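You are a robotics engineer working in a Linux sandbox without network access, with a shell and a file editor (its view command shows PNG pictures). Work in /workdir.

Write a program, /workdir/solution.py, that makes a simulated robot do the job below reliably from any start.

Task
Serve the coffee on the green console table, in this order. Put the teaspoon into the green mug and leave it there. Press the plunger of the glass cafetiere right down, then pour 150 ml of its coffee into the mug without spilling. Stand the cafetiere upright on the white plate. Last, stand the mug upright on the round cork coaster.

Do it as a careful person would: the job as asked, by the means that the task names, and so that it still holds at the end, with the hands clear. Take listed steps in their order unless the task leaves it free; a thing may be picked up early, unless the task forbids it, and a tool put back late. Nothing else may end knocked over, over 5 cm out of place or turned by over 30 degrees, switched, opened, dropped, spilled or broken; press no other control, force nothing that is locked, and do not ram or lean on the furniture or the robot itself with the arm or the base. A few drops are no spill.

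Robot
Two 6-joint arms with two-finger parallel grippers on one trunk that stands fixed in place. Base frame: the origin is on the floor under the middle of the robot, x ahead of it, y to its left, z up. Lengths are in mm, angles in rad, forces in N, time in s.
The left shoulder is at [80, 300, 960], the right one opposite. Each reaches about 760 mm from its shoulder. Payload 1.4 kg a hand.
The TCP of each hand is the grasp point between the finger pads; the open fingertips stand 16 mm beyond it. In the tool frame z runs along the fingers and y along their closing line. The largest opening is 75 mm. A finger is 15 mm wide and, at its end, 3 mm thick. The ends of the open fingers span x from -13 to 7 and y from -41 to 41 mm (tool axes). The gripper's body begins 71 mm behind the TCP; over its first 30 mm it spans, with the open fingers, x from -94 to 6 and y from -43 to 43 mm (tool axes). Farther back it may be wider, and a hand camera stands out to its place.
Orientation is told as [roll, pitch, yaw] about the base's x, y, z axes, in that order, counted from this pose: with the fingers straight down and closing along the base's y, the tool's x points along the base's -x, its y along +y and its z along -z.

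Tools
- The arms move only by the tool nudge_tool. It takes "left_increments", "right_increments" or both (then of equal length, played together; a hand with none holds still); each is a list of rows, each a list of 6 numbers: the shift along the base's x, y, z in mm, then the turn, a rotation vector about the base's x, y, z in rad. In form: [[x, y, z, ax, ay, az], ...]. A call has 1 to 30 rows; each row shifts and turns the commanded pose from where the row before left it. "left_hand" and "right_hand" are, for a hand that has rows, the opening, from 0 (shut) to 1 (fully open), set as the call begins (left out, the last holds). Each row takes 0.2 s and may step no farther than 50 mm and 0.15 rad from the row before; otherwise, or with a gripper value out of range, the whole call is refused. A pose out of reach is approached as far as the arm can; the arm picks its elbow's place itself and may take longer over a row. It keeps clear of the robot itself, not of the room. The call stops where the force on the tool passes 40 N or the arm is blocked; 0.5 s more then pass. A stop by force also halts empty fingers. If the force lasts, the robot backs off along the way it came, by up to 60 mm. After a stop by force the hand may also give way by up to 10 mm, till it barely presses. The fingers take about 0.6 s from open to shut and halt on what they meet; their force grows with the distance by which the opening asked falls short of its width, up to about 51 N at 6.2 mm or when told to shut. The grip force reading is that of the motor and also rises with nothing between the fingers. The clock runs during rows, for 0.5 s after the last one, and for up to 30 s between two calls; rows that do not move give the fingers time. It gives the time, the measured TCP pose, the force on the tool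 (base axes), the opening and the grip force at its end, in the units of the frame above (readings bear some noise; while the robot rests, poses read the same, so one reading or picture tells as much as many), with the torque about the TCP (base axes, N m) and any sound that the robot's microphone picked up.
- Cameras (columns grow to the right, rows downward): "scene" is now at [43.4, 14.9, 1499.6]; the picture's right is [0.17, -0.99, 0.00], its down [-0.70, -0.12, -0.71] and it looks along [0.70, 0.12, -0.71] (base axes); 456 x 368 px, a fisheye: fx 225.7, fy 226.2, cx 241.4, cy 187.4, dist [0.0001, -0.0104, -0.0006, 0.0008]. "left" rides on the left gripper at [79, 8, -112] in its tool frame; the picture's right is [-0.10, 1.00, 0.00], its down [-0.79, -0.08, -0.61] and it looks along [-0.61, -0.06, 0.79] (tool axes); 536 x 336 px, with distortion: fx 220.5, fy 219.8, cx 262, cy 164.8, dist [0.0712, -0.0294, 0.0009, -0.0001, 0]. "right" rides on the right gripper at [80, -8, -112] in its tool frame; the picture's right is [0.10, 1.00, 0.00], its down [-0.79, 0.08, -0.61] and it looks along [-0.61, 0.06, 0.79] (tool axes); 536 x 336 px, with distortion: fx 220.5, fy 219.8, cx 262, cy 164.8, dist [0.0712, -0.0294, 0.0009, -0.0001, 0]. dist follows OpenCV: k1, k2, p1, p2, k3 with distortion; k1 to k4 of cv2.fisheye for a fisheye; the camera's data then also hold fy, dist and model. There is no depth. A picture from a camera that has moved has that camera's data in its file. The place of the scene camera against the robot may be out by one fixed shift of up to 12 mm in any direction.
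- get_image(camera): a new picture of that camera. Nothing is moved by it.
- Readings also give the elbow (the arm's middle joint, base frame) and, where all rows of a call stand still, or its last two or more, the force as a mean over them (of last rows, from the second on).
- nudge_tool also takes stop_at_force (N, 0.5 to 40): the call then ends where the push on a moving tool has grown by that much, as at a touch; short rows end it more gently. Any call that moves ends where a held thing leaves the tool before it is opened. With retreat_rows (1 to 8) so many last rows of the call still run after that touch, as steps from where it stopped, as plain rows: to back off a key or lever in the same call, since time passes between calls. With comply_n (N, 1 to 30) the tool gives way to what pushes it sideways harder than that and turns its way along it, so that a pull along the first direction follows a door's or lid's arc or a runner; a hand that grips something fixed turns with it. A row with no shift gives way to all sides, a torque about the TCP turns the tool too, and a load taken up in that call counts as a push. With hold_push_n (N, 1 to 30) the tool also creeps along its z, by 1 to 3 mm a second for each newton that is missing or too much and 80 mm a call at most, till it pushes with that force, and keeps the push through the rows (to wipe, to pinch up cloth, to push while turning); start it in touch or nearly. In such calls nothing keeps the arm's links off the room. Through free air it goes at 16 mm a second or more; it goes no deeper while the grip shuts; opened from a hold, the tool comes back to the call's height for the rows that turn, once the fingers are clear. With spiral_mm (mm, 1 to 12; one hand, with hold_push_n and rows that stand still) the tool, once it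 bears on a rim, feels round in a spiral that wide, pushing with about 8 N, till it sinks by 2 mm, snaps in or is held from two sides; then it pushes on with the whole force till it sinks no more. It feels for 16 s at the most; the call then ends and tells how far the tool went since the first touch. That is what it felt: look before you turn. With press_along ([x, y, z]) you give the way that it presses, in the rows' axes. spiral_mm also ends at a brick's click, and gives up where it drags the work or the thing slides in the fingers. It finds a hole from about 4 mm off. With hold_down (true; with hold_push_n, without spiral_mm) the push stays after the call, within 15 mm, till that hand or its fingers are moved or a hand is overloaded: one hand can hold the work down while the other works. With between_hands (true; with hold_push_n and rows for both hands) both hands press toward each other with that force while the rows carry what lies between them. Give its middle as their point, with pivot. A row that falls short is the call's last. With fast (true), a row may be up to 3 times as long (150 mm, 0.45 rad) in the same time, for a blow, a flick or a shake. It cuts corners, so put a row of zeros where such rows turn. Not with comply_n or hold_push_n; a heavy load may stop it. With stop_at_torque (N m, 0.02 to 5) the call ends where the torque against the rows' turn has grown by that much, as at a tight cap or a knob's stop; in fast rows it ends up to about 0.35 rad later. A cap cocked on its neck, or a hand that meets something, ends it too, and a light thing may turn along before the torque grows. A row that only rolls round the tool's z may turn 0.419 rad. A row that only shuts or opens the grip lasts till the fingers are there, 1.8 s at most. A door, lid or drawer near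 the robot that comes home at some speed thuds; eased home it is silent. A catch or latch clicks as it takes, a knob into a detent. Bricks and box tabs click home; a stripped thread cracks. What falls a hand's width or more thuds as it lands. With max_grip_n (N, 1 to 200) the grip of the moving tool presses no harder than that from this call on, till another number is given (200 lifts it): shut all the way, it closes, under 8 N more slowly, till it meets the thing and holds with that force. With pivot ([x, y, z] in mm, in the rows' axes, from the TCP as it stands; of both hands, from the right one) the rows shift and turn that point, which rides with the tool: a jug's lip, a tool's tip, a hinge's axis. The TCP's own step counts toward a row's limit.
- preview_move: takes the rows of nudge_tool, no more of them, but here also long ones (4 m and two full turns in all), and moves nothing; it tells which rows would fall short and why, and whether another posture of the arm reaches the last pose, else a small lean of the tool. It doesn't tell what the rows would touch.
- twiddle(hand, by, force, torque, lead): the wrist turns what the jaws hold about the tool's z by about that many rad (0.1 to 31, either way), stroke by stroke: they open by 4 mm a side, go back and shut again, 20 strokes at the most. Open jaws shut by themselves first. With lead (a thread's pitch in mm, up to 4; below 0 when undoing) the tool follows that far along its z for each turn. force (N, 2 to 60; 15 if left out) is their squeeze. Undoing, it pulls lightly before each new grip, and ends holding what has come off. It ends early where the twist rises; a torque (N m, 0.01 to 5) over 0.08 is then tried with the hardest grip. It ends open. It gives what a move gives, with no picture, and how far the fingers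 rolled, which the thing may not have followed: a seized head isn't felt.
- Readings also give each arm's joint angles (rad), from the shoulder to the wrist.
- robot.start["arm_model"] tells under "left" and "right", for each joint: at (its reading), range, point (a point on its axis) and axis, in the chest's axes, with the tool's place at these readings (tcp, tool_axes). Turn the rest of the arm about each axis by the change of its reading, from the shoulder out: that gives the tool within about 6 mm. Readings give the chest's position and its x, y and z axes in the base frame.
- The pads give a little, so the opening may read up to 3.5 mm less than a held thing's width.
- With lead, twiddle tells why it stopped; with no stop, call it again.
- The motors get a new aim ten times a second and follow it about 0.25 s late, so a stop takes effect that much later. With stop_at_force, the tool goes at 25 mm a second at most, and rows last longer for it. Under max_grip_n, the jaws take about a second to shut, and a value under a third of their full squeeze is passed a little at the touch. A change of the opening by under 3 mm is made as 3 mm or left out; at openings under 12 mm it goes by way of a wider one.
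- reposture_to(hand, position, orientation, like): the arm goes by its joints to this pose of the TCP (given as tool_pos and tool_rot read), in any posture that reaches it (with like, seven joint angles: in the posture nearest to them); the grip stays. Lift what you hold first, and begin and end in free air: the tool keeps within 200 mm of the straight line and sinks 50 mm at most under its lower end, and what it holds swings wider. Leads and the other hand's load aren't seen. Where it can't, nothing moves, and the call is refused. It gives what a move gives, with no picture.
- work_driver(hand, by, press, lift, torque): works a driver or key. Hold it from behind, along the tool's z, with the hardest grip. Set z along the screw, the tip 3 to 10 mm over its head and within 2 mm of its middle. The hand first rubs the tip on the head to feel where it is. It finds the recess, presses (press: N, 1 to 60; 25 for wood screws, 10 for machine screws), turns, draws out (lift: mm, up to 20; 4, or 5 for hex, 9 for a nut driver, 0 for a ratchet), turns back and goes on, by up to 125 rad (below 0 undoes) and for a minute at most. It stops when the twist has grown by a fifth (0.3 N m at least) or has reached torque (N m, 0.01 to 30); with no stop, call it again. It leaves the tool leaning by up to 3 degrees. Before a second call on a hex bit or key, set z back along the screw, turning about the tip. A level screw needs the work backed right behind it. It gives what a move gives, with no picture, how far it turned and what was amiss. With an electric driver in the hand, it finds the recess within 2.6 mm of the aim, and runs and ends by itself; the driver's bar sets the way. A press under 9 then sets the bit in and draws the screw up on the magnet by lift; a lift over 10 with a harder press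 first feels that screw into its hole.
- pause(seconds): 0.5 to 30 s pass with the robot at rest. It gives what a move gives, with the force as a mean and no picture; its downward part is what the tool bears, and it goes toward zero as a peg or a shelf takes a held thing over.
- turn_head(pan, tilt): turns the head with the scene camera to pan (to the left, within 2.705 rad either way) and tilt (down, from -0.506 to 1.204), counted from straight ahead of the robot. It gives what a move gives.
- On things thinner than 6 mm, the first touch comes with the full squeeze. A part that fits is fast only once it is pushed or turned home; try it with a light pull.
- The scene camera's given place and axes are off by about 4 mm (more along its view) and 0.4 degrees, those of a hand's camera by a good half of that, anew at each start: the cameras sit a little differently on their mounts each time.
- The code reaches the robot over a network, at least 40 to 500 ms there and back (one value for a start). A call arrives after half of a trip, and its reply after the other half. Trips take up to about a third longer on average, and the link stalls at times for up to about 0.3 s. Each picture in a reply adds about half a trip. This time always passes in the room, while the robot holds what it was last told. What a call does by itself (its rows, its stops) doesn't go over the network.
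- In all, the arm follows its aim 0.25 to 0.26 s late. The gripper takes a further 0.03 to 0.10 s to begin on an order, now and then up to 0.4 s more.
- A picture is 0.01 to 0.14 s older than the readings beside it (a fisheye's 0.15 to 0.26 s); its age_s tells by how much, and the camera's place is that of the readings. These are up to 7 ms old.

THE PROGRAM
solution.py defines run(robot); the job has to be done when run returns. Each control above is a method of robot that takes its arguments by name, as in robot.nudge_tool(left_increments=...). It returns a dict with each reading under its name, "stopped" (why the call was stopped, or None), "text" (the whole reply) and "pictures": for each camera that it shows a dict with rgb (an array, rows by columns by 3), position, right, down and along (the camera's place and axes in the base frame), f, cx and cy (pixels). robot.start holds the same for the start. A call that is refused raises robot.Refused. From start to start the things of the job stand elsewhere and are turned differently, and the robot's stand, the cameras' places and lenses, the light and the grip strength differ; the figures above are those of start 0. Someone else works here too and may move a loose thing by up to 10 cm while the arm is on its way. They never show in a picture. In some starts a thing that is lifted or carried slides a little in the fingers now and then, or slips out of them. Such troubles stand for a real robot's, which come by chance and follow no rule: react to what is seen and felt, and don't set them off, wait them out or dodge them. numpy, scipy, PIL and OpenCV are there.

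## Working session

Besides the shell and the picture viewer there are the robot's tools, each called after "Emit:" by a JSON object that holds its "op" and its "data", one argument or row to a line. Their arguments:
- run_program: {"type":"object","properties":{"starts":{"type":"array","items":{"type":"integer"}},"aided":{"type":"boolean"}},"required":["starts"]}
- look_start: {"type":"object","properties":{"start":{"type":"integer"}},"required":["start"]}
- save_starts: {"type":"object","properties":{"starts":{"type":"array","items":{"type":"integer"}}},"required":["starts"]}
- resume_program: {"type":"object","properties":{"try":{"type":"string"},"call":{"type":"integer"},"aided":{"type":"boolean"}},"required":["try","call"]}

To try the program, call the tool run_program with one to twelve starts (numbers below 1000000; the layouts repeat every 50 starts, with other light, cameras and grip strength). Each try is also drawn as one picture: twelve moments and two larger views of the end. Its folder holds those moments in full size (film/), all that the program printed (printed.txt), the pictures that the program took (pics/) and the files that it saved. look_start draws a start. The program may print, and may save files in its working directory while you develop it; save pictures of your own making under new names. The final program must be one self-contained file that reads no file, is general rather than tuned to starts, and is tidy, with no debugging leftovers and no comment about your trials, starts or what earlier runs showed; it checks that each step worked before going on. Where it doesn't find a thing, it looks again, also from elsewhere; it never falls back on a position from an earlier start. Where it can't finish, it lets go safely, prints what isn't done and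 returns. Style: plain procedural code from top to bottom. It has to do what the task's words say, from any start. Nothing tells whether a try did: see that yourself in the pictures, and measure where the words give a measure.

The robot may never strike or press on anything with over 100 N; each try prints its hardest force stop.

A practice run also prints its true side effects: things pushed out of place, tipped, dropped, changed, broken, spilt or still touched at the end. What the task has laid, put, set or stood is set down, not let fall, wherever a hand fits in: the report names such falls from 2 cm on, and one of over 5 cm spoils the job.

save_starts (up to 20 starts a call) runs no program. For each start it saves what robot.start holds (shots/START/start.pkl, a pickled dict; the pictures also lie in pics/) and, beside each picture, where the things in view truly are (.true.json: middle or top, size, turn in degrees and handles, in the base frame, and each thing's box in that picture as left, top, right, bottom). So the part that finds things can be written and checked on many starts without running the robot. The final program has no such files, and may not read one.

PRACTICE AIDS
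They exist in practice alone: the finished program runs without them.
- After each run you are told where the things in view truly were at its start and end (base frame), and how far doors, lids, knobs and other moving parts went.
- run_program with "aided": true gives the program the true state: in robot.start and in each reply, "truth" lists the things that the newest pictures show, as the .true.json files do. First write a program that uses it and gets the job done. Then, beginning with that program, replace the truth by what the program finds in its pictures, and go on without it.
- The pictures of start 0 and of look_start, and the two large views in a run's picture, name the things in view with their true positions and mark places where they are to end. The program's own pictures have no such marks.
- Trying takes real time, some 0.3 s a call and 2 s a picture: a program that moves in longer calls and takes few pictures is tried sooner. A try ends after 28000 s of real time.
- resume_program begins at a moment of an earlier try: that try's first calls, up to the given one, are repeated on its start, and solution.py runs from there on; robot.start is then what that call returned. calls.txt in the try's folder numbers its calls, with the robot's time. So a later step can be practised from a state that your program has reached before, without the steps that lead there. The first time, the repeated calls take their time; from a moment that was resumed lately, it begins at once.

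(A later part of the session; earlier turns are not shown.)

View /workdir/runs/051_start146/film.png

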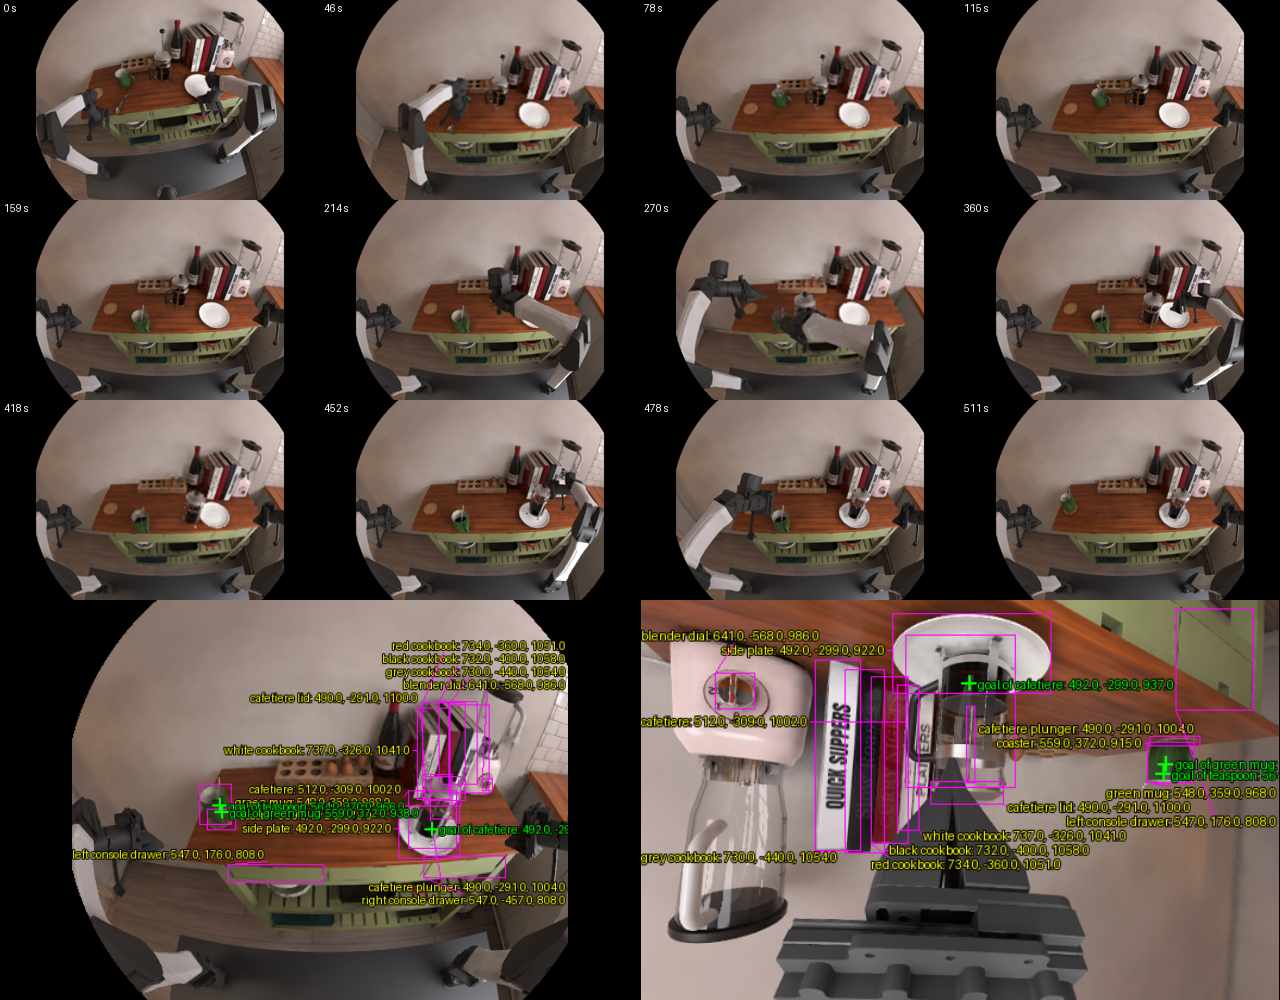

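```bash
cd /workdir && cat src/p1.py src/p2.py
```

```text
"""Serve coffee: spoon into the mug, press the plunger, pour 150 ml, cafetiere onto the plate, mug onto the coaster.

Lengths are in mm and angles in rad. A pose is a pair (position, rotation matrix) in the base frame.
"""
from itertools import product, takewhile
from types import SimpleNamespace

import cv2
import numpy as np
from scipy.ndimage import grey_opening, map_coordinates
from scipy.sparse.csgraph import dijkstra
from scipy.spatial.transform import Rotation

DEG = np.pi / 180
EX, EY, UP = LEVEL = np.eye(3)
TABLE = 912.0
SIDE = {"left": 1.0, "right": -1.0}


# ---------------------------------------------------------------- geometry

def length(v):
    return np.linalg.norm(v, axis=-1)


def unit(v):
    return v / (length(v)[..., None] + 1e-9)


def ramp(x, zero, one):
    return np.clip((x - zero) / (one - zero), 0, 1)


def wrap(angle):
    return (angle + np.pi) % (2 * np.pi) - np.pi


def by_cost(plans):
    """Plans (cost, ...), the cheapest first."""
    return sorted(plans, key=lambda plan: plan[0])


def cheapest(plans):
    """The cheapest of some plans (cost, what); (inf, None) if none has a finite cost."""
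    return by_cost([(np.inf, None), *plans])[0]


def toward(angle):
    """Level unit vectors with these bearings."""
    return np.stack([np.cos(angle), np.sin(angle), np.zeros_like(angle)], -1)


def bearing(v):
    return np.arctan2(v[..., 1], v[..., 0])


def spin(vector):
    """Rotation matrix of a rotation vector."""
    return cv2.Rodrigues(np.asarray(vector, float))[0]


def turn_between(a, b):
    return Rotation.from_matrix(b @ a.T).as_rotvec()


def yawed(points, angle):
    """Points turned about the vertical; the angles broadcast against them."""
    c, s = np.cos(angle), np.sin(angle)
    x, y, z = np.moveaxis(points, -1, 0)
    return np.stack(np.broadcast_arrays(c * x - s * y, s * x + c * y, z), -1)


def aim(heading, pitch, roll=0.0):
    """Tool axes for fingers that point along a bearing, pitched down from level; unrolled, the camera is below."""
    return spin(UP * heading) @ spin(EY * (np.pi / 2 + pitch)) @ spin(UP * roll)


def compose(a, b):
    return a[0] + a[1] @ b[0], a[1] @ b[1]


def inverse(a):
    return -a[0] @ a[1], a[1].T


def shifted(pose, shift):
    return pose[0] + shift, pose[1]


def between_poses(a, b, share):
    return a[0] + (b[0] - a[0]) * share, spin(turn_between(a[1], b[1]) * share) @ a[1]


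def line(a, b, step=30.0, turn=0.12):
    """Poses on the straight way from a (left out) to b."""
    n = int(max(1, np.ceil(length(b[0] - a[0]) / step), np.ceil(length(turn_between(a[1], b[1])) / turn)))
    return [between_poses(a, b, share) for share in np.arange(1, n + 1) / n]


# ---------------------------------------------------------------- the arms

UPPER_ARM, FOREARM, WRIST_LINK, ELBOW_BEND = 264.0, 252.3, 74.0, 0.2401
WRIST_TO_TCP = np.array([44.0, 0.0, 166.3])
JOINT_LOW = np.array([-1.7, -1.4, 0.75, -1.5, -1.5, -2.0])
JOINT_HIGH = np.array([1.7, 1.6, 2.9, 1.5, 1.5, 2.0])
LEEWAY = np.array([0.1, 0.1, 0.35, 0.03, 0.03, 0.05])         # of the commands beyond that range
STIFFNESS = np.array([80.0, 80.0, 80.0, 10.0, 10.0, 10.0])      # N m per rad
FRICTION = np.array([0.25, 0.45, 0.55, 0.5, 0.4, 0.35]) * DEG    # by how much a moving joint trails,
LOAD_FRICTION = 0.04                                             # and its share of what a load bends it


def shoulder(hand):
    return np.array([60.0, 300.0 * SIDE[hand], 960.0])


def skeleton(hand, q):
    """A point on each joint's axis, the axes, and the tool pose."""
    ahead, across = toward(q[0]), toward(q[0] + np.pi / 2)
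    slopes = np.array([q[1], q[1] + q[2] - ELBOW_BEND, q[1] + q[2] + q[3]])
    links = np.outer(np.sin(slopes), ahead) + np.outer(np.cos(slopes), UP)
    points = shoulder(hand) + np.cumsum([0 * UP, 20 * ahead, UPPER_ARM * links[0], FOREARM * links[1],
                                         WRIST_LINK * links[2], 0 * UP], 0)
    wrist = spin(UP * q[0]) @ spin(EY * slopes[2])
    tool = wrist @ spin(EX * q[4]) @ spin(UP * q[5])
    axes = np.array([UP, across, across, across, wrist[:, 0], tool[:, 2]])
    return points, axes, (points[5] + tool @ WRIST_TO_TCP, tool)


def tool_pose(hand, q):
    return skeleton(hand, q)[2]


def joints_for(hand, pose):
    """Joint angles for a tool pose; out of reach, the elbow comes out straight, which is beyond its range."""
    wrist = pose[0] - pose[1] @ WRIST_TO_TCP - shoulder(hand)
    swing = bearing(wrist)
    m = spin(-UP * swing) @ pose[1]
    slope = np.arctan2(m[0, 2], m[2, 2]) % (2 * np.pi)
    out = np.hypot(wrist[0], wrist[1]) - 20 - WRIST_LINK * np.sin(slope)
    up = wrist[2] - WRIST_LINK * np.cos(slope)
    bend = np.arccos(np.clip((out ** 2 + up ** 2 - UPPER_ARM ** 2 - FOREARM ** 2) / (2 * UPPER_ARM * FOREARM), -1, 1))
    lift = np.arctan2(out, up) - np.arctan2(FOREARM * np.sin(bend), UPPER_ARM + FOREARM * np.cos(bend))
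    return np.array([swing, lift, bend + ELBOW_BEND, slope - lift - bend - ELBOW_BEND,
                     -np.arcsin(np.clip(m[1, 2], -1, 1)), np.arctan2(m[1, 0], m[1, 1])])


def joint_margin(q):
    return min(np.min(q - JOINT_LOW), np.min(JOINT_HIGH - q))


def read_pose(reading, hand):
    rotation = Rotation.from_euler("xyz", reading[hand + "_tool_rot"]).as_matrix() @ np.diag([-1.0, 1.0, -1.0])
    return np.array(reading[hand + "_tool_pos"], float), rotation


def sag(hand, q, weight, centre):
    """How far the command must lead each joint to bear a weight (N) at a point of the tool frame."""
    points, axes, (tcp, tool) = skeleton(hand, q)
    return weight * np.cross(axes, tcp + tool @ centre - points)[:, 2] / 1000 / STIFFNESS


def hand_balls(gap):
    """Balls (x, y, z, radius) in the tool frame that cover the fingers, the gripper and its camera."""
    finger = [(1, 2, 11, 5), (-1, 4, -2, 8), (-5, 7, -18, 12), (-8, 12, -38, 15), (-12, 16, -56, 19),
              (-28, 7, -22, 10), (-44, 10, -42, 15), (-50, 14, -58, 18), (-78, 10, -60, 15)]
    fingers = [(x, side * (gap / 2 + y), z, r) for side in (-1, 1) for x, y, z, r in finger]
    body = [(x, y, -86, 22) for x in (-14, -44, -74) for y in (-28, 0, 28)]
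    return np.array(fingers + body + [(-44, 0, -125, 34), (20, 0, -125, 14), (50, 0, -125, 12), (84, 0, -124, 19)])


def arm_balls(hand, q, gap):
    """Balls (x, y, z, radius) in the base frame that cover an arm, from the fingertips to the shoulder."""
    points, axes, (tcp, tool) = skeleton(hand, q)
    balls = hand_balls(gap)
    balls[:, :3] = tcp + balls[:, :3] @ tool.T
    slope = q[1] + q[2] + np.pi / 2
    crook = points[2] - 60 * (toward(q[0]) * np.sin(slope) + UP * np.cos(slope))
    links = [(points[4] - 60 * axes[4], points[4], 3, 40), (points[4], points[3], 3, 42),
             (points[3], crook, 7, 42), (crook, points[2], 2, 55), (points[2], points[1], 6, 45)]
    return np.vstack([balls] + [np.c_[np.linspace(a, b, n), np.full(n, r)] for a, b, n, r in links])


# ---------------------------------------------------------------- outlines of the things
# A thing's frame has its origin on the table; x points to the handle of the mug or the cafetiere, and along the
# spoon to the tip of its bowl. An outline is a table with a row for each edge point: place, tangent, the side from
# which it can be seen, distance from that place to the silhouette, the shade inside, and whether yaw leaves it alone.

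GREEN, WHITE, CORK, STEEL, BLACK, DARK, WOOD, LIGHT = range(8)
KNOB_UP, KNOB_DOWN = 327.0, 209.0
BODY = {"mug": (43.0, 100.0), "pot": (47.0, 185.0)}     # radius and height of what hides other things
MUG_WALL = np.array([(40.5, 9), (42, 30), (42.3, 60), (43, 98)])
MUG_HANDLE = [(48, 86), (60, 85), (72, 78), (77, 62), (75, 45), (65, 32), (48, 28)]
POT_HANDLE = [(55, 137), (80, 138), (90, 134), (95, 122), (95, 55), (92, 45), (84, 39), (55, 30)]
SPOON_STEM = np.array([(-116, 1.5, 4.5), (-92, 2, 4.5), (-68, 6, 3.5), (-48, 11, 2.8), (-30, 13, 2.5)])


def resample(points, n):
    points = np.array(points, float)
    along = np.r_[0, np.cumsum(length(np.diff(points, axis=0)))]
    return np.stack([np.interp(np.linspace(0, along[-1], n), along, column) for column in points.T], 1)


def upright(profile):
    """Points (x, z) of a profile as points of the plane y = 0."""
    return np.outer(profile[:, 0], EX) + np.outer(profile[:, 1], UP)


def edge(points, shade, radius=0.0, facing=0.0, is_round=False, tangent=None):
    """Outline rows for a curve that runs anticlockwise round its shade, as the viewer sees it."""
    rows = np.zeros((len(points), 12))
    rows[:, :3], rows[:, 6:9], rows[:, 9], rows[:, 10], rows[:, 11] = points, facing, radius, shade, is_round
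    rows[:, 3:6] = unit(np.gradient(points, axis=0)) if tangent is None else tangent
    return rows


def tube(points, shade, radius, **kind):
    tangent = unit(np.gradient(points, axis=0))
    return np.vstack([edge(points, shade, radius, tangent=side * tangent, **kind) for side in (1, -1)])


def circle(radius, height, shade, n, outward=0.0, sense=1):
    """A level circle, seen from outside (outward 1), from across the middle (-1) or from anywhere (0)."""
    spokes = toward(np.arange(n) * 2 * np.pi / n)
    return edge(radius * spokes + height * UP, shade, facing=outward * spokes, is_round=True,
                tangent=sense * np.cross(UP, spokes))


def knob_outline(height, n=8):
    angles = np.arange(n) * 2 * np.pi / n
    return np.vstack([edge(np.tile(height * UP, (n, 1)), BLACK, 12.0, is_round=True,
                           tangent=np.outer(np.cos(angles), UP) + np.outer(np.sin(angles), across))
                      for across in (EX, EY)])


def rim_outline(n):
    return np.vstack([circle(40.3, 99.7, GREEN, n, 1, -1), circle(40, 98, LIGHT, n, -1)])


def mug_outline():
    wall = resample(MUG_WALL, 10)
    return np.vstack([tube(wall[:, 1:] * UP, GREEN, wall[:, 0], is_round=True), circle(36.5, 1, GREEN, 16, 1),
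                      rim_outline(32), tube(upright(resample(MUG_HANDLE, 12)), GREEN, 5.0)])


def pot_outline(knob):
    heights = np.outer([35, 44, 53, 62], UP)
    parts = [knob_outline(knob), circle(49, 178, STEEL, 16, -1), tube(upright(resample(POT_HANDLE, 22)), DARK, 5.7),
             tube(np.outer([168, 174, 180], UP), STEEL, 49.0, is_round=True), tube(heights, BLACK, 43.0, is_round=True)]
    for middle in np.arange(4) * np.pi / 2:         # the coffee shows between the four steel straps
        spokes = toward(middle + np.linspace(-30, 30, 5) * DEG)
        parts.append(edge(47 * spokes + 29 * UP, BLACK, facing=spokes, is_round=True))
        for side in (-1, 1):
            spoke = toward(middle + side * 37.5 * DEG)
            parts.append(edge(48 * spoke + heights, BLACK, facing=spoke, tangent=side * UP))
    return np.vstack(parts)


def spoon_outline():
    stem = resample(SPOON_STEM, 12)
    bowl = toward(np.linspace(-145, 145, 13) * DEG) * [21, 14, 0] + 8 * UP
    end = edge(np.array([(-118, 2, 1.5), (-118, 0, 1.5), (-118, -2, 1.5)]), STEEL)
    return np.vstack([tube(upright(stem), STEEL, stem[:, 2]), edge(bowl, STEEL, is_round=True), end])


def outline(s, name):
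    if name == "pot":
        return pot_outline(s.knob)
    return {"mug": mug_outline, "spoon": spoon_outline, "plate": lambda: circle(99, 19, WHITE, 40),
            "coaster": lambda: circle(50, 3, CORK, 28)}[name]()


def behind_cylinder(points, eye, radius, height):
    """Whether an upright cylinder at the origin stands between points and the eye."""
    ray = eye - points
    t = np.clip(-np.sum(points[..., :2] * ray[..., :2], -1) / np.sum(ray[..., :2] ** 2, -1), 0, 1)
    nearest = points + t[..., None] * ray
    depth = np.sqrt(np.maximum(radius ** 2 - np.sum(nearest[..., :2] ** 2, -1), 0))
    return (t > 0) & (depth > 0) & (nearest[..., 2] - depth * ray[..., 2] / length(ray[..., :2]) < height)


def silhouette(rows, eye, name):
    """Edge points of an outline as seen from the eye (in the thing's frame), their outward normals, and which show."""
    sight = eye - rows[:, :3]
    tangent, radius = rows[:, 3:6], rows[:, 9:10]
    square = sight - tangent * np.sum(sight * tangent, -1, keepdims=True)
    near = np.clip(radius / length(square)[..., None], 0, 0.95)
    normal = unit(np.cross(tangent, sight)) * np.sqrt(1 - near ** 2) + unit(square) * near
    points = rows[:, :3] + radius * normal
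    shows = np.sum(unit(sight) * rows[:, 6:9], -1) >= 0.25 * length(rows[:, 6:9])
    if name in BODY:
        sticks_out = length(rows[:, :2]) > BODY[name][0] + 4
        shows &= ~(sticks_out & behind_cylinder(points, eye, *BODY[name]))
    return points, normal, shows


# ---------------------------------------------------------------- pictures
# One Kalman filter holds what is uncertain: the joints' offsets, the cameras' mounts and the places of the things.

SLOT = {"left": slice(0, 6), "right": slice(6, 12), "left camera": slice(12, 18), "right camera": slice(18, 24),
        "scene camera": slice(24, 30), "mug": slice(30, 33), "pot": slice(33, 36), "spoon": slice(36, 39),
        "plate": slice(39, 42), "coaster": slice(42, 45)}
THINGS = ("mug", "pot", "plate", "coaster", "spoon")
SPREAD = np.r_[[2 * DEG] * 12, ([1.5] * 3 + [0.2 * DEG] * 3) * 2, [7.0] * 3, [0.3 * DEG] * 3,
               [6.0, 6.0, 8 * DEG] * 5]
DRIFT = np.r_[[0.2 * DEG] * 12, [0.0] * 12, [0.5] * 3, [0.0] * 3, [0.4, 0.4, 0.5 * DEG] * 5]     # from picture to picture
ENOUGH_SUPPORT = {"mug": 0.3, "pot": 0.17, "plate": 0.4, "coaster": 0.25, "spoon": 0.3}
ENOUGH_EVIDENCE = {"mug": 10.0, "pot": 12.0, "plate": 10.0, "coaster": 10.0, "spoon": 17.0}


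def forget(s, name):
    """Make a part of the estimate as uncertain as it was at first."""
    s.cov[SLOT[name], :] = s.cov[:, SLOT[name]] = 0
    doubt(s, name, SPREAD[SLOT[name]])


def doubt(s, name, spread):
    """Add to the uncertainty of a part of the estimate."""
    s.cov = s.cov.copy()
    s.cov[SLOT[name], SLOT[name]] += np.diag(np.square(spread))


def place(s, name):
    return np.r_[s.x[SLOT[name]][:2], s.base[name]]


def yaw(s, name):
    return wrap(s.x[SLOT[name]][2])


def pose_at(s, name, spot):
    """A thing's frame at a spot (x, y, yaw), at the height and slant that it has."""
    return np.r_[spot[:2], s.base[name]], s.slant[name] @ spin(UP * spot[2])


def thing_pose(s, name):
    return pose_at(s, name, s.x[SLOT[name]])


def true_joints(s, hand):
    return joints_for(hand, read_pose(s.reading, hand)) + s.x[SLOT[hand]]


def camera_as_read(picture):
    return np.array(picture["position"], float), np.array([picture[k] for k in ("right", "down", "along")], float).T


def camera_pose(view, x):
    mount = x[SLOT[view.name + " camera"]]
    if view.name == "scene":
        return view.mount[0] + mount[:3], spin(mount[3:]) @ view.mount[1]
    tool = tool_pose(view.name, view.joints + x[SLOT[view.name]])
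    return compose(tool, (view.mount[0] + mount[:3], spin(mount[3:]) @ view.mount[1]))


def project(view, camera, points):
    """Pixels of points; those that the lens cannot show land far outside the picture."""
    x, y, z = np.moveaxis((points - camera[0]) @ camera[1], -1, 0)
    lens, k, r = view.picture, view.picture["dist"], np.hypot(x, y) + 1e-9
    angle = np.arctan2(r, z)
    if lens["model"] == "fisheye":
        scale = angle * np.polyval([k[3], k[2], k[1], k[0], 1], angle ** 2) / r
    else:
        t = np.tan(np.minimum(angle, 1.45))
        scale = t * np.polyval([k[4], k[1], k[0], 1], np.minimum(t * t, 2.4)) / r
    return np.stack([lens["cx"] + lens["f"] * x * scale, lens["cy"] + lens["fy"] * y * scale], -1)


def shade_maps(rgb):
    """How much each pixel looks like each shade, after balancing the picture on its bright grey parts."""
    image = cv2.GaussianBlur(np.float32(rgb), (0, 0), 0.7)
    pixels = image[::4, ::4].reshape(-1, 3)
    grey = pixels[(pixels.max(1) < 1.6 * pixels.min(1)) & (pixels.max(1) < 245) & (pixels.min(1) > 70)]
    white = np.median(grey[grey[:, 1] >= np.median(grey[:, 1])], 0) if len(grey) > 200 else [162, 150, 142]
    r, g, b = np.moveaxis(image / np.float32(white), -1, 0)
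    red, yellow, bright = (r - g) / (r + g + 0.07), (g - b) / (g + b + 0.07), np.maximum(r, g)
    green = ramp(yellow - red, 0.08, 0.36)
    return np.stack([green, ramp(b, 0.35, 1.2), ramp(g, 0.38, 0.58) * ramp(yellow, 0.04, 0.12) * ramp(red, 0.0, 0.06),
                     ramp(red, 0.23, 0.05) * ramp(bright, 0.1, 0.3) * (1 - green), ramp(bright, 0.7, 0.15) * (1 - green),
                     ramp(bright, 0.9, 0.3) * ramp(red, 0.25, 0.08) * (1 - green), ramp(red, 0.12, 0.19),
                     np.log(bright + 0.03)])


def robot_mask(s, view):
    """The pixels that the robot itself covers."""
    camera, mask = camera_pose(view, s.x), np.zeros(view.picture["rgb"].shape[:2], np.uint8)
    ring = toward(np.arange(10) * np.pi / 5)
    for hand in SIDE:
        gap, shapes = s.reading[hand + "_finger_gap"], []
        if hand == view.name:
            shapes.append(np.array(list(product((8, -94), (-45, 45), (-70, -100)))))
            finger = np.array([(7, 0, 16), (7, 3, 16), (-5, 3, 16), (7, 7, -8), (7, 0, -70), (7, 12, -30),
                               (-60, 0, -40), (-60, 14, -40), (7, 12, -70)]) + gap / 2 * EY
            root = np.array([(7, 12, -30), (7, 32, -58), (7, 32, -72), (7, 0, -72), (-50, 20, -50)]) + gap / 2 * EY
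            shapes += [part * [1, side, 1] for part in (finger, root) for side in (-1, 1)]
            outlines = [project(view, view.mount, shape) for shape in shapes]
        else:
            balls = arm_balls(hand, true_joints(s, hand), gap)
            outlines = []
            for ball in balls[unit(balls[:, :3] - camera[0]) @ camera[1][:, 2] > 0.3]:
                sight = unit(ball[:3] - camera[0])
                across = unit(np.cross(sight, camera[1][:, 0]))
                outlines.append(project(view, camera, ball[:3] + (ball[3] + 6) * ring @ [across, np.cross(sight, across), sight]))
        for points in outlines:
            cv2.fillConvexPoly(mask, cv2.convexHull(np.int32(np.round(points))), 1)
    return cv2.dilate(mask, np.ones((7, 7), np.uint8)) > 0


def make_view(s, name, picture):
    view = SimpleNamespace(name=name, picture=picture, mount=camera_as_read(picture), shades=shade_maps(picture["rgb"]))
    if name != "scene":
        view.joints = joints_for(name, compose(view.mount, inverse(s.mount[name])))
        view.mount = s.mount[name]
    view.shades[:, robot_mask(s, view)] = np.nan
    return view


def sample(view, shade, pixels):
    """Shade values at pixels; NaN outside the picture and on the robot."""
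    where = np.broadcast_arrays(shade, pixels[..., 1], pixels[..., 0])
    return map_coordinates(view.shades, where, order=1, cval=np.nan)


def hidden_by_others(s, name, points, eye):
    hidden = np.zeros(points.shape[:-1], bool)
    for other in BODY:
        if other != name and other in s.known:
            hidden |= behind_cylinder(points - place(s, other), eye - place(s, other), *BODY[other])
    return hidden


def contrasts(s, view, name, rows, spots):
    """For each spot (x, y, yaw) and outline row: the shade inside less that outside; NaN where it cannot be seen."""
    camera = camera_pose(view, s.x)
    origin, angle = np.c_[spots[:, :2], np.full(len(spots), s.base[name])][:, None], spots[:, 2:]
    points, normal, shows = silhouette(rows, yawed((camera[0] - origin) @ s.slant[name], -angle), name)
    points, normal = origin + yawed(points, angle) @ s.slant[name].T, yawed(normal, angle) @ s.slant[name].T
    step = np.clip(length(points - camera[0]) / 160, 2.5, 5.0)[..., None]
    depth = np.where(rows[:, 9:10] > 0, np.minimum(step, rows[:, 9:10]), step)
    inside, outside = (sample(view, rows[:, 10], project(view, camera, points + d * normal)) for d in (-depth, step))
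    return np.where(shows & ~hidden_by_others(s, name, points, camera[0]), inside - outside, np.nan)


def scores(s, views, name, rows, spots):
    """The evidence for a thing at each spot: edges that show count for it, edges that are missing against it."""
    parts = np.array_split(spots, 1 + len(spots) // 2000)
    return sum(np.concatenate([np.nansum(contrasts(s, view, name, rows, part) - 0.15, 1) for part in parts])
               for view in views)


def support(s, views, name, spot):
    """The mean contrast of a thing's outline at a spot; it is low as well where little of it can be seen."""
    rows = outline(s, name)
    found = np.hstack([contrasts(s, view, name, rows, spot[None]) for view in views])
    return np.nansum(found) / max(np.isfinite(found).sum(), 0.25 * len(rows))


def search(s, views, name, middle, reach):
    """The best spot (x, y, yaw) for a thing within reach (along x and y) of a place."""
    rows = outline(s, name)
    xs, ys = (middle[i] + np.arange(-reach[i], reach[i] + 1, 5.0) for i in (0, 1))
    spots = np.array(list(product(xs, ys, [0.0])))
    if len(s.clutter):
        spots = spots[spots[:, 0] < np.maximum(np.interp(spots[:, 1], s.clutter[:, 1], s.clutter[:, 0]) - 45, xs[0] + 1)]
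    spots = spots[np.argsort(-scores(s, views, name, rows[rows[:, 11] > 0][::2], spots))[:min(60, 10 + len(spots) // 25)]]
    if not rows[:, 11].all():
        spots = (spots[:, None] + np.outer(np.arange(-180, 180, 5) * DEG, UP)).reshape(-1, 3)
    best = spots[np.argmax(scores(s, views, name, rows, spots))]
    spots = best + np.array(list(product([-2.0, 0, 2], [-2.0, 0, 2], np.arange(-4, 5, 2) * DEG)))
    return spots[np.argmax(scores(s, views, name, rows, spots))]


def find_edges(view, shade, pixels, normal, reach):
    """How far along its normal each edge point finds the sharpest fall of its shade, and how sharp that is."""
    offsets = np.arange(-reach - 2, reach + 2.01, 0.5)
    profile = sample(view, shade[:, None], pixels[:, None] + offsets[:, None] * normal[:, None])
    fall, offsets = np.nan_to_num(profile[:, :-6] - profile[:, 6:]), offsets[3:-3]
    best = np.argmax((fall * (1 - 0.3 * (offsets / (reach + 1)) ** 2))[:, 1:-1], 1) + 1
    before, peak, after = (fall[np.arange(len(best)), best + i] for i in (-1, 0, 1))
    between = np.clip((after - before) / np.maximum(2 * peak - before - after, 1e-3), -1, 1)
    return offsets[best] + 0.25 * between, np.clip(peak, 0, 1)


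def expected_edges(s, view, outlines, layout, step):
    """Shades, pixels and normals of the outlines' edge points, the pixels' slopes along step, and whose they are.

    layout(step) gives the pose of the camera and the poses of the things; step counts in standard deviations.
    """
    (eye, _), poses = layout(step)
    tables = []
    for (name, rows), (origin, axes) in zip(outlines.items(), poses):
        points, normal, shows = silhouette(rows, (eye - origin) @ axes, name)
        shows &= ~hidden_by_others(s, name, origin + points @ axes.T, eye)
        tables.append(np.c_[points, points + 0.2 * normal, points + 0.2 * rows[:, 3:6], rows[:, 10]][shows])

    def pixels_at(step, first=0):
        camera, poses = layout(step)
        return project(view, camera, np.vstack([origin + table[:, first:first + 3] @ axes.T
                                                for table, (origin, axes) in zip(tables, poses)]))

    pixels = pixels_at(step)
    normal = unit(pixels_at(step, 6) - pixels)[:, ::-1] * [1, -1]
    normal *= np.sign(np.sum((pixels_at(step, 3) - pixels) * normal, 1))[:, None]
    slopes = np.stack([(pixels_at(step + 0.01 * way) - pixels) * 100 for way in np.eye(len(step))], -1)
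    owner = np.repeat(np.arange(len(tables)), [len(table) for table in tables])
    return np.vstack(tables)[:, 9], pixels, normal, slopes, owner


def rough_fit(view, shade, pixels, normal, slopes):
    """Search the ways in which the estimate moves the picture most; gives the best step, in standard deviations."""
    inside = np.isfinite(sample(view, shade, pixels))
    if inside.sum() < 10:
        return np.zeros(slopes.shape[-1])
    _, size, ways = np.linalg.svd(slopes[inside].reshape(-1, slopes.shape[-1]), full_matrices=False)
    size, ways, chance = size[:7] / np.sqrt(inside.sum()), ways[:7], np.random.default_rng(0)
    slopes, tries = slopes @ ways.T, int(np.clip(np.prod(np.maximum(size, 1)) * 8, 60, 4000))
    steps = 1.3 * chance.normal(size=(tries, len(size)))
    for scatter in (5.0, 3.0, 2.0, 1.0, 0.0):
        moved = pixels + np.einsum("nij,kj->kni", slopes, steps)
        contrast = sample(view, shade, moved - 2.5 * normal) - sample(view, shade, moved + 2.5 * normal)
        best = steps[np.argsort(0.3 * length(steps) ** 2 - np.nansum(contrast, 1))[:tries // 40]]
        steps = np.vstack([best] + [best + chance.normal(size=best.shape) * np.minimum(0.7, 0.6 * scatter / size)
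                                    for _ in range(24)])
    return best[0] @ ways


def fit(s, view, outlines, layout, n, swell=0.7):
    """The step of n numbers that lays the outlines on a picture, its covariance, and the mean strength of the edges.

    Besides, each outline as a whole may seem shifted by about a pixel, and swollen by so many pixels.
    """
    step = rough_fit(view, *expected_edges(s, view, outlines, layout, np.zeros(n))[:4])
    step = np.r_[step, np.zeros(3 * len(outlines))]
    for reach in (6, 4, 3, 2, 2):
        shade, pixels, normal, slopes, owner = expected_edges(s, view, outlines, layout, step[:n])
        miss, strength = find_edges(view, shade, pixels, normal, reach)
        slopes = np.einsum("ni,nij->nj", normal, slopes)
        miss = miss + slopes @ step[:n]
        slack = np.c_[normal, np.ones(len(normal))] * [0.9, 0.9, swell]
        slopes = np.hstack([slopes] + [slack * (owner == i)[:, None] for i in range(len(outlines))])
        for _ in range(5):
            weight = 0.5 * strength ** 2 / (1 + ((miss - slopes @ step) / (0.4 * reach + 0.4)) ** 2) ** 2
            information = slopes.T @ (slopes * weight[:, None]) + np.eye(len(step))
            step = np.linalg.solve(information, slopes.T @ (weight * miss))
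    return step[:n], np.linalg.inv(information)[:n, :n], strength.sum() / max(len(strength), 1)


def refine(s, view, names):
    """Update the estimate with what a picture shows of these things."""
    if not names:
        return
    drift = DRIFT.copy()
    for hand in SIDE:
        drift[SLOT[hand]] *= hand == view.name
    root = np.linalg.cholesky(s.cov + np.diag(drift ** 2 + 1e-12))

    def layout(step):
        x = s.x + root @ step
        return camera_pose(view, x), [pose_at(s, name, x[SLOT[name]]) for name in names]

    step, cov, _ = fit(s, view, {name: outline(s, name) for name in names}, layout, len(s.x))
    s.x, s.cov = s.x + root @ step, root @ cov @ root.T


def find_part(s, view, name, rows, pose, spread, swell=0.7):
    """The shift (of about this spread) that lays a part of a thing in this pose on a picture, and its edges' strength."""
    camera = camera_pose(view, s.x)
    step, _, strength = fit(s, view, {name: rows}, lambda step: (camera, [shifted(pose, spread * step)]), 3, swell)
    return spread * step, strength
```

```bash
cd /workdir && cat src/p3.py src/p9.py src/p6.py
```

```text
# ---------------------------------------------------------------- moving
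# The joints are soft and read with an offset, so each command is the wanted pose plus leads for the offsets, the
# friction, the load, and a trim that is learnt from where the arm comes to rest.

NO_BALLS = np.zeros((0, 4))


def true_pose(s, hand):
    return tool_pose(hand, true_joints(s, hand))


def finger_gap(s, hand):
    return s.reading[hand + "_finger_gap"]


def follow(s, hand, poses, weights=None, **options):
    """Lead the tool through poses, bearing the given weight at each. Gives the reason if the arm was stopped."""
    arm, rows, anchor = s.arm[hand], [], true_joints(s, hand)
    for pose, weight in zip(poses, [arm.weight] * len(poses) if weights is None else weights):
        q = joints_for(hand, pose)
        moves = np.abs(q - anchor) > 0.12 * DEG
        arm.way, anchor = np.where(moves, np.sign(q - anchor), arm.way), np.where(moves, q, anchor)
        lead = sag(hand, q, weight, arm.centre)
        q = q - s.x[SLOT[hand]] + arm.trim + lead + (FRICTION + LOAD_FRICTION * np.abs(lead)) * arm.way
        for command in line(arm.command, tool_pose(hand, np.clip(q, JOINT_LOW - LEEWAY, JOINT_HIGH + LEEWAY)), 49, 0.149):
            rows.append(np.r_[command[0] - arm.command[0], turn_between(arm.command[1], command[1])].tolist())
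            arm.command = command
        arm.goal, arm.weight = pose, weight
    for first in range(0, len(rows), 30):
        s.reading = s.robot.nudge_tool(**{hand + "_increments": rows[first:first + 30]}, **options)
        if s.reading["stopped"]:
            arm.command, arm.goal = read_pose(s.reading, hand), true_pose(s, hand)
            arm.trim, arm.way = np.zeros(6), np.zeros(6)
            return s.reading["stopped"]
    return None


def slide(s, hand, goal, step=20.0, turn=0.1, **options):
    """Move the tool straight to a pose."""
    return follow(s, hand, line(s.arm[hand].goal, goal, step, turn), **options)


def give(hand, pose, load):
    """By how many mm the command must lead a pose to bear a load. Beyond about 90, a call ends as blocked."""
    q = joints_for(hand, pose)
    return length(tool_pose(hand, q + sag(hand, q, *load))[0] - pose[0])


def pose_error(s, hand):
    """How far the tool is from its goal: mm, with a degree counting as two."""
    now, goal = true_pose(s, hand), s.arm[hand].goal
    return max(length(now[0] - goal[0]), 2 * length(turn_between(now[1], goal[1])) / DEG)


def learn_trim(s, hand):
    """Learn from where the tool has come to rest, free of contact: first its load's weight, then the trim."""
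    arm, q = s.arm[hand], true_joints(s, hand)
    miss = joints_for(hand, arm.goal) - q
    miss -= np.where(miss * arm.way < 0, np.clip(miss, -FRICTION, FRICTION), 0)     # turning back mends this much
    if arm.weight > 0:
        per_newton = sag(hand, q, 1.0, arm.centre) * np.sqrt(STIFFNESS)
        extra = np.clip(0.8 * per_newton @ (miss * np.sqrt(STIFFNESS)) / (per_newton @ per_newton), -1.5, 1.5)
        arm.weight, miss = arm.weight + extra, miss - sag(hand, q, extra, arm.centre)
    arm.trim = arm.trim + 0.7 * np.clip(miss, -0.05, 0.05)


def settle(s, hand, tolerance=2.5, tries=3):
    """Trim the command until the tool, free of contact, rests at its goal."""
    arm = s.arm[hand]
    for _ in range(tries):
        if pose_error(s, hand) < tolerance:
            break
        learn_trim(s, hand)
        follow(s, hand, [arm.goal])


def set_fingers(s, hand, gap):
    """Open the fingers to a gap in mm, or shut them with 0, and give the gap that they reach."""
    s.reading = s.robot.nudge_tool(**{hand + "_increments": [[0.0] * 6] * 3, hand + "_hand": gap / 75.0})
    return finger_gap(s, hand)


def cylinders(name, spot, knob=KNOB_UP):
    """Upright cylinders (x, y, radius, top, bottom) that cover a thing standing at a spot (x, y, yaw)."""
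    parts = {"mug": [(0, 43, 100, 0), (55, 10, 92, 22), (74, 10, 88, 30)], "plate": [(0, 100, 20, 0)],
             "pot": [(0, 52, 192, 0), (0, 58, 20, 0), (0, 13, knob + 12, 0), (62, 9, 144, 24), (78, 9, 144, 30),
                     (93, 9, 142, 34)], "coaster": [(0, 50, 6, 0)],
             "spoon": [(0, 22, 12, 0), (-42, 16, 15, 0), (-73, 16, 8, 0), (-104, 16, 4, 0)]}[name]
    return [(*(spot[:2] + out * toward(spot[2])[:2]), radius, TABLE + top, TABLE + bottom)
            for out, radius, top, bottom in parts]


def obstacles(s, ignore=(), spots=None):
    """Cylinders for the robot's trunk, the clutter and the things, of which some may be taken to stand at other spots."""
    found = [(0.0, 0.0, 110.0, 1600.0, 0.0), *s.clutter]
    for name in sorted(s.known - set(ignore)):
        spot = (spots or {}).get(name, s.x[SLOT[name]])
        found += cylinders(name, spot, s.knob)
        if name == "mug" and s.lean is not None:
            found.append((*(spot[:2] + 40 * toward(spot[2] + s.lean)[:2]), 20.0, TABLE + 140, TABLE + 90))
    return np.array(found)


def room_beside(name, spot, lift, solids):
    """The least gap between a thing, lifted so far at a spot, and the solids that it does not pass over."""
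    own = np.array(cylinders(name, spot))[:, None]
    gaps = length(own[..., :2] - solids[:, :2]) - own[..., 2] - solids[:, 2]
    return np.min(np.where(own[..., 4] + lift > solids[:, 3] + 3, 500, gaps))


def room_around(balls, solids):
    """The least distance from balls to upright cylinders."""
    sideways = length(balls[:, None, :2] - solids[:, :2]) - solids[:, 2]
    above = balls[:, None, 2] - solids[:, 3]
    distance = np.hypot(np.maximum(sideways, 0), np.maximum(above, 0)) + np.minimum(np.maximum(sideways, above), 0)
    return np.min(distance - balls[:, 3:])


def room_between(a, b):
    return np.min(length(a[:, None, :3] - b[:, :3]) - a[:, 3:] - b[:, 3])


def other_hand(hand):
    return "right" if hand == "left" else "left"


def balls_now(s, hand):
    return arm_balls(hand, true_joints(s, hand), finger_gap(s, hand))


def clearance(hand, q, solids, other, gap, carried=NO_BALLS):
    """The least room between an arm, with what it carries, and the table, the solids and the other arm."""
    tcp, tool = tool_pose(hand, q)
    balls = np.vstack([arm_balls(hand, q, gap), np.c_[tcp + carried[:, :3] @ tool.T, carried[:, 3]]])
    over_table = balls[(balls[:, 0] + balls[:, 3] > 300) & (balls[:, 3] > 10)]      # the fingertips may touch it
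    return min(room_around(balls, solids), room_between(balls, other),
               np.min(over_table[:, 2] - over_table[:, 3] - TABLE, initial=500))


def rows_between(a, b):
    """How many rows it takes to go from one set of joint angles to another."""
    change = np.abs(b - a)
    return np.maximum(change[..., :3].sum(-1) / 0.09, change[..., 3:].sum(-1) / 0.14)


def stopovers(hand, start, goal):
    """Joint angles for poses that are raised and drawn in from the ends of a way, and for others strewn along it."""
    chance, poses = np.random.default_rng(0), []
    for pose, (back, rise) in product((start, goal), ((0, 60), (60, 30), (0, 130), (50, 130), (130, 60), (130, 180))):
        poses.append(shifted(pose, back * unit((shoulder(hand) - pose[0]) * [1, 1, 0]) + rise * UP))
    for share in np.clip(np.linspace(-0.2, 1.2, 90), 0, 1):
        point, axes = between_poses(start, goal, share)
        shift, turn = chance.uniform([-170, -110, 10], [10, 110, 230]), chance.normal(0, 0.35, 3)
        poses.append((point + shift, spin(turn) @ axes))
    return [np.clip(joints_for(hand, pose), JOINT_LOW + 0.05, JOINT_HIGH - 0.05) for pose in poses]


def shortest_way(ends, stops, clear):
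    """The joint angles, row by row, of the shortest clear way between two ends by any of these stops; None if none is."""
    nodes, legs = np.array(ends + [q for q in stops if clear(q)]), {}
    rows = np.ceil(rows_between(nodes[:, None], nodes) + 1e-6).astype(int)
    costs = rows + 2.0
    while True:
        onward, a, way = dijkstra(costs, indices=1, return_predecessors=True)[1], 0, []
        if onward[0] < 0:
            return None
        while a != 1:
            b = onward[a]
            if (a, b) not in legs:
                halves = np.linspace(nodes[a], nodes[b], 2 * rows[a, b] + 1)
                if not all(clear(q) for q in halves[1:-1]):
                    costs[a, b] = costs[b, a] = np.inf
                    break
                legs[a, b] = list(halves[2::2])
            a, way = b, way + legs[a, b]
        else:
            return way


def travel(s, hand, goal, gap=None):
    """Go to a pose through free air, with all the room that can be had. Gives the reason if it did not get there."""
    solids, other, carried = obstacles(s), balls_now(s, other_hand(hand)), s.arm[hand].balls
    start, width = true_pose(s, hand), max(finger_gap(s, hand), gap or 0)
    nearest = min(start[0][0], goal[0][0], s.front + 30) - 20 if len(carried) else 150       # what is carried stays over the table
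    ends = [joints_for(hand, pose) for pose in (start, goal)]
    at_ends = np.array([clearance(hand, q, solids, other, width, carried) for q in ends])
    for ample in (25, 12) if len(carried) else (45, 25, 12):
        def clear(q):
            wanted = min(ample, *(at_ends - 5 + ample / 8 * rows_between(q, np.array(ends))))
            return tool_pose(hand, q)[0][0] > nearest and clearance(hand, q, solids, other, width, carried) > wanted

        way = shortest_way(ends, stopovers(hand, start, goal), clear)
        if way:
            s.arm[hand].trim, opening = np.zeros(6), {} if gap is None else {hand + "_hand": gap / 75.0}
            return follow(s, hand, [tool_pose(hand, q) for q in way], **opening)
    return "no clear way"


def rest_pose(hand):
    """Out of the scene camera's way, with the hand's camera facing the table."""
    return np.array([310.0, 410.0 * SIDE[hand], 1100.0]), aim(-25 * DEG * SIDE[hand], 38 * DEG)


def peering_pose(hand):
    """Another place from which the hand's camera sees the table."""
    return np.array([320.0, 270.0 * SIDE[hand], 1170.0]), aim(-12 * DEG * SIDE[hand], 40 * DEG)


RESTING_ARM = {hand: arm_balls(hand, joints_for(hand, rest_pose(hand)), 0) for hand in SIDE}


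# ---------------------------------------------------------------- the job

def begin(robot):
    """The program's state, with both hands raised from the table."""
    start = robot.start
    s = SimpleNamespace(robot=robot, reading=start, x=np.zeros(len(SPREAD)), cov=np.diag(SPREAD ** 2), known=set(),
                        handled=set(), held=None, seen={}, missed={}, base=dict.fromkeys(THINGS, TABLE), slant=dict.fromkeys(THINGS, LEVEL), knob=KNOB_UP, lean=None,
                        poured=0.0, drained=False, regrips=0, detours=0, pan=None, front=np.inf, clutter=np.zeros((0, 5)), views=[], first_views=[], mount={}, arm={})
    for hand in SIDE:
        pose = read_pose(start, hand)
        s.mount[hand] = compose(inverse(pose), camera_as_read(start["pictures"][hand]))
        s.arm[hand] = SimpleNamespace(command=pose, goal=pose, trim=np.zeros(6), way=np.zeros(6), weight=0.0, load=0.0,
                                      centre=np.zeros(3), grip=None, planned=None, home=None, view=None, squeeze=0.0, slid=False, balls=NO_BALLS)
    for hand in SIDE:
        x, y, z = s.arm[hand].goal[0]
        slide(s, hand, (np.array([x - 15, y, max(z, TABLE + 108)]), aim(0, 72 * DEG)), 30)
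    s.first_views = [take(s, hand) for hand in SIDE]
    return s


def serve(s):
    """The last step's attempt: it ends only when one look shows the cafetiere and the mug in their places."""
    return pot_onto_plate(s) and mug_onto_coaster(s)


def achieve(s, attempt, tries):
    """Look at the table and make an attempt, again and again till it tells that its step is done."""
    for _ in range(tries):
        if not (survey(s) or survey(s)):
            return False
        if attempt(s):
            return True
    return False


def run(robot):
    s = begin(robot)
    steps = [(spoon_into_mug, 8, "the teaspoon is not in the mug"), (press_plunger, 6, "the plunger is not pressed down"),
             (pour_coffee, 14, "the 150 ml are not poured"), (pot_onto_plate, 8, "the cafetiere is not on the plate"),
             (serve, 8, "the mug is not on the coaster")]
    for i, (attempt, tries, _) in enumerate(steps):
        if not achieve(s, attempt, tries):
            print("Not done: " + "; ".join(step[2] for step in steps[i:]) + ".")
            break
    for hand in SIDE:
        rest(s, hand)


# ---------------------------------------------------------------- pouring

LIP = np.array([-46.0, 0.0, 167.0])
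WANTED_ML, ENOUGH_ML, RUN_ON_ML = 150.0, 140.0, 5.0
FIRST_TILT, LAST_TILT = 45 * DEG, 92 * DEG
EASY_SIDE = -125 * DEG      # with its handle this way, the upright cafetiere bends the wrist little


def pouring_frame(mug, side, tilt):
    """The cafetiere's frame when it is tilted so far toward the mug from this side (the bearing of its handle)."""
    axes, early = spin(UP * side) @ spin(-EY * tilt), ramp(tilt, FIRST_TILT, 0)
    out, height = 20 + 57 * early, max(LIFT["pot"] + 167 * np.cos(tilt), 112 + 45 * np.cos(tilt))
    return mug + out * toward(side) + height * UP - axes @ LIP, axes @ spin(UP * (EASY_SIDE - side) * early)


def best_pour(s, spot):
    """(cost, side) of the best way to pour into the mug, were it standing at this spot."""
    mug, best = np.r_[spot[:2], TABLE], (np.inf, None)
    solids = obstacles(s, ["pot", "mug"])
    for side in np.arange(-125, -64, 10) * DEG:
        frames = [pouring_frame(mug, side, tilt) for tilt in (0, FIRST_TILT, 88 * DEG)]
        poses = [compose(frame, POT_GRIP) for frame in frames]
        crowded = np.max(ramp(np.abs(wrap(spot[2] + sticking_out(s) - side)), 85 * DEG, 50 * DEG))
        bend = max(give("right", poses[0], POT_LOAD) - 5, give("right", poses[1], POT_LOAD))
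        cost = 2 * crowded + (side + 95 * DEG) ** 2 + 3 * ramp(bend, 58, 74)
        if crowded < 1 and cost < best[0]:
            spare = ease("right", poses, solids, 12, 20, POT_LOAD)
            spare = min(spare, room_beside("pot", np.r_[frames[0][0][:2], EASY_SIDE], 10, solids) / 15)
            if spare > 0.2:
                best = min(best, (cost + 2 * (1 - spare), side))
    return best


def place_mug(s):
    """See to it that the mug stands where it can be filled and lets the cafetiere be taken. True if it did before."""
    cost_of_staying = best_pour(s, s.x[SLOT["mug"]])[0] + best_twist(s)[0]
    if cost_of_staying < 2.5:
        return True
    move = best_mug_move(s)
    if move[0] + 0.5 >= cost_of_staying:
        return cost_of_staying < np.inf
    move_mug(s, move)
    return False


def face_handle(s):
    """Turn the cafetiere till the right hand can take its handle. True if it could before."""
    cost, angle = best_twist(s)
    if angle:
        twist_pot(s, angle)
    return cost < np.inf and not angle


def take_pot(s):
    """Grip the cafetiere's handle; if it leans, the hand does not. Whether the right hand has it."""
    level = pot_grip(s)
    grip = level[0], thing_pose(s, "pot")[1].T @ spin(UP * yaw(s, "pot")) @ level[1]
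    if not close_in(s, "right", "pot", grip, POT_STANDOFFS, POT_GAP):
        return False
    settle(s, "right")
    slide(s, "right", compose(thing_pose(s, "pot"), grip), 9)
    settle(s, "right", 4, 1)
    set_fingers(s, "right", 0)
    hold(s, "right", "pot", level, POT_LOAD[0] - 0.0098 * s.poured, POT_CENTRE)
    s.arm["right"].view = take(s, "right")
    return still_holds(s, "right")


def tilting(s, side, start, end):
    """The cafetiere's frames from one tilt (left out) to another, over the mug."""
    tilts = np.linspace(start, end, max(4, int(abs(end - start) / (4.5 * DEG))) + 1)[1:]
    return [pouring_frame(place(s, "mug"), side, tilt) for tilt in tilts]


def pouring_spot(s, side):
    return np.r_[pouring_frame(place(s, "mug"), side, 0)[0][:2], EASY_SIDE]


def way_to_mug(s):
    """(side, frames): how to bring the held cafetiere up to the mug; None if that is barred."""
    side = best_pour(s, s.x[SLOT["mug"]])[1]
    way = side and low_way(s, "right", pouring_spot(s, side), LIFT["pot"])
    return way and (side, way)


def pouring_balls(s, side, way):
    """Balls that cover the right arm and the cafetiere on their way to the mug and all through the pour."""
    balls = []
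    for frame in (way + tilting(s, side, 0, LAST_TILT))[::3]:
        balls += [arm_balls("right", joints_for("right", compose(frame, POT_GRIP)), 12),
                  np.c_[frame[0] + np.outer([150, KNOB_DOWN], frame[1][:, 2]), [62, 14]]]
    return np.vstack(balls)


def watch_pour(s):
    """Note how full the mug is and where the knob is over it. False if either does not show or the cafetiere has slid."""
    arm, view = s.arm["right"], take(s, "left")
    mug, frame = mug_in_view(s, view), held_frame(s, "right")
    if mug is None:
        return False
    poured = coffee_in_mug(s, view, mug) or s.poured
    arm.weight, s.poured = arm.weight - 0.0098 * (poured - s.poured), poured
    knob = "knob", knob_outline(KNOB_DOWN, 16), shifted(frame, mug - place(s, "mug"))
    slid, strength = find_part(s, view, *knob, 22.0, 0.15)
    if strength > 0.4 and length(slid) > 28:
        return False
    slid, strength = find_part(s, view, *knob, 10.0)
    if strength > 0.3 and length(slid) > 6:
        arm.grip = shifted(arm.grip, -0.5 * slid @ frame[1])
    return strength > 0.25


def pour_on(s, side, tilt):
    """Tilt the cafetiere on from this tilt, in ever smaller steps, till the mug has its coffee. Gives the last tilt."""
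    before = [s.poured] * 2
    while tilt < LAST_TILT and (watch_pour(s) or watch_pour(s)):
        missing, gain = WANTED_ML - RUN_ON_ML - s.poured, max(0.0, (s.poured - before[-2]) / 2)
        before.append(s.poured)
        if missing < 0.5 + 0.3 * gain:
            break
        if pose_error(s, "right") > 9:
            learn_trim(s, "right")
        start, tilt = tilt, tilt + np.clip((missing - gain) / 80, 0.1, 1.3) * DEG
        if not haul(s, "right", tilting(s, side, start, tilt)):
            break
    return tilt


def fill_mug(s, side):
    """Pour, hold back and read the level once it is calm; top up if that is short. Gives the last tilt."""
    tilt = FIRST_TILT
    if not haul(s, "right", tilting(s, side, 0, tilt)):
        return tilt
    settle(s, "right", 4, 2)
    for _ in range(3):
        tilt = pour_on(s, side, tilt)
        if tilt == FIRST_TILT:
            break
        back, s.drained = max(FIRST_TILT, tilt - 14 * DEG), tilt >= LAST_TILT
        haul(s, "right", tilting(s, side, tilt, back))
        s.reading = s.robot.pause(seconds=2.5)
        if not watch_pour(s) or s.poured > ENOUGH_ML + 2 or s.drained:
            return back
        tilt -= 0.5 * DEG
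        haul(s, "right", tilting(s, side, back, tilt - 4 * DEG) + tilting(s, side, tilt - 4 * DEG, tilt))
    return tilt


def plate_spot(s):
    """The spot on the plate at which the right arm holds the cafetiere most easily; None if it cannot get there."""
    solids, plans = obstacles(s, ["pot"]), []
    for angle in np.arange(-160, -39, 10) * DEG:
        spot = np.r_[(place(s, "plate") - 5 * toward(angle))[:2], angle]        # its foot hangs a little toward the handle
        poses = [compose(frame_at(s, spot, lift), shifted(s.arm["right"].planned, shift))
                 for lift, shift in ((30, 0 * UP), (0, 0 * UP), (0, POT_STANDOFFS[0]))]
        spare = min(ease("right", poses[:1], solids, 12, 10, POT_LOAD), ease("right", poses, solids, POT_GAP, 10))
        if spare > -0.5:
            plans.append((give("right", poses[0], POT_LOAD) / 30 - 2 * spare, spot))
    return cheapest(plans)[1]


def pour_coffee(s):
    """One attempt at the pour or at what it needs first; the cafetiere goes on to the plate in the same grip."""
    if s.drained or not (place_mug(s) and face_handle(s)):
        return False
    plan = take_pot(s) and way_to_mug(s)
    plan = plan and peep(s, -20 * DEG, pouring_balls(s, *plan)) and way_to_mug(s)
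    if plan and haul(s, "right", plan[1]) and sits_firmly(s, "right"):
        arm, side = s.arm["right"], plan[0]
        grip, tilt = arm.grip, fill_mug(s, side)
        arm.grip, arm.load = grip, arm.weight
        if haul(s, "right", tilting(s, side, tilt, 0)) and s.poured > ENOUGH_ML and sits_firmly(s, "right"):
            stand_on(s, "right", "plate", lambda: plate_spot(s))
    if s.held:
        release(s, "right")
    return s.poured > ENOUGH_ML


def pot_onto_plate(s):
    """One attempt at standing the cafetiere on the plate, unless it stands there."""
    if length(place(s, "plate")[:2] - place(s, "pot")[:2]) < 20:
        return True
    if (pot_grip_ease(s, yaw(s, "pot")) > 0.3 or face_handle(s)) and take_pot(s):
        stand_on(s, "right", "plate", lambda: plate_spot(s))
    if s.held:
        release(s, "right")
    return False
```

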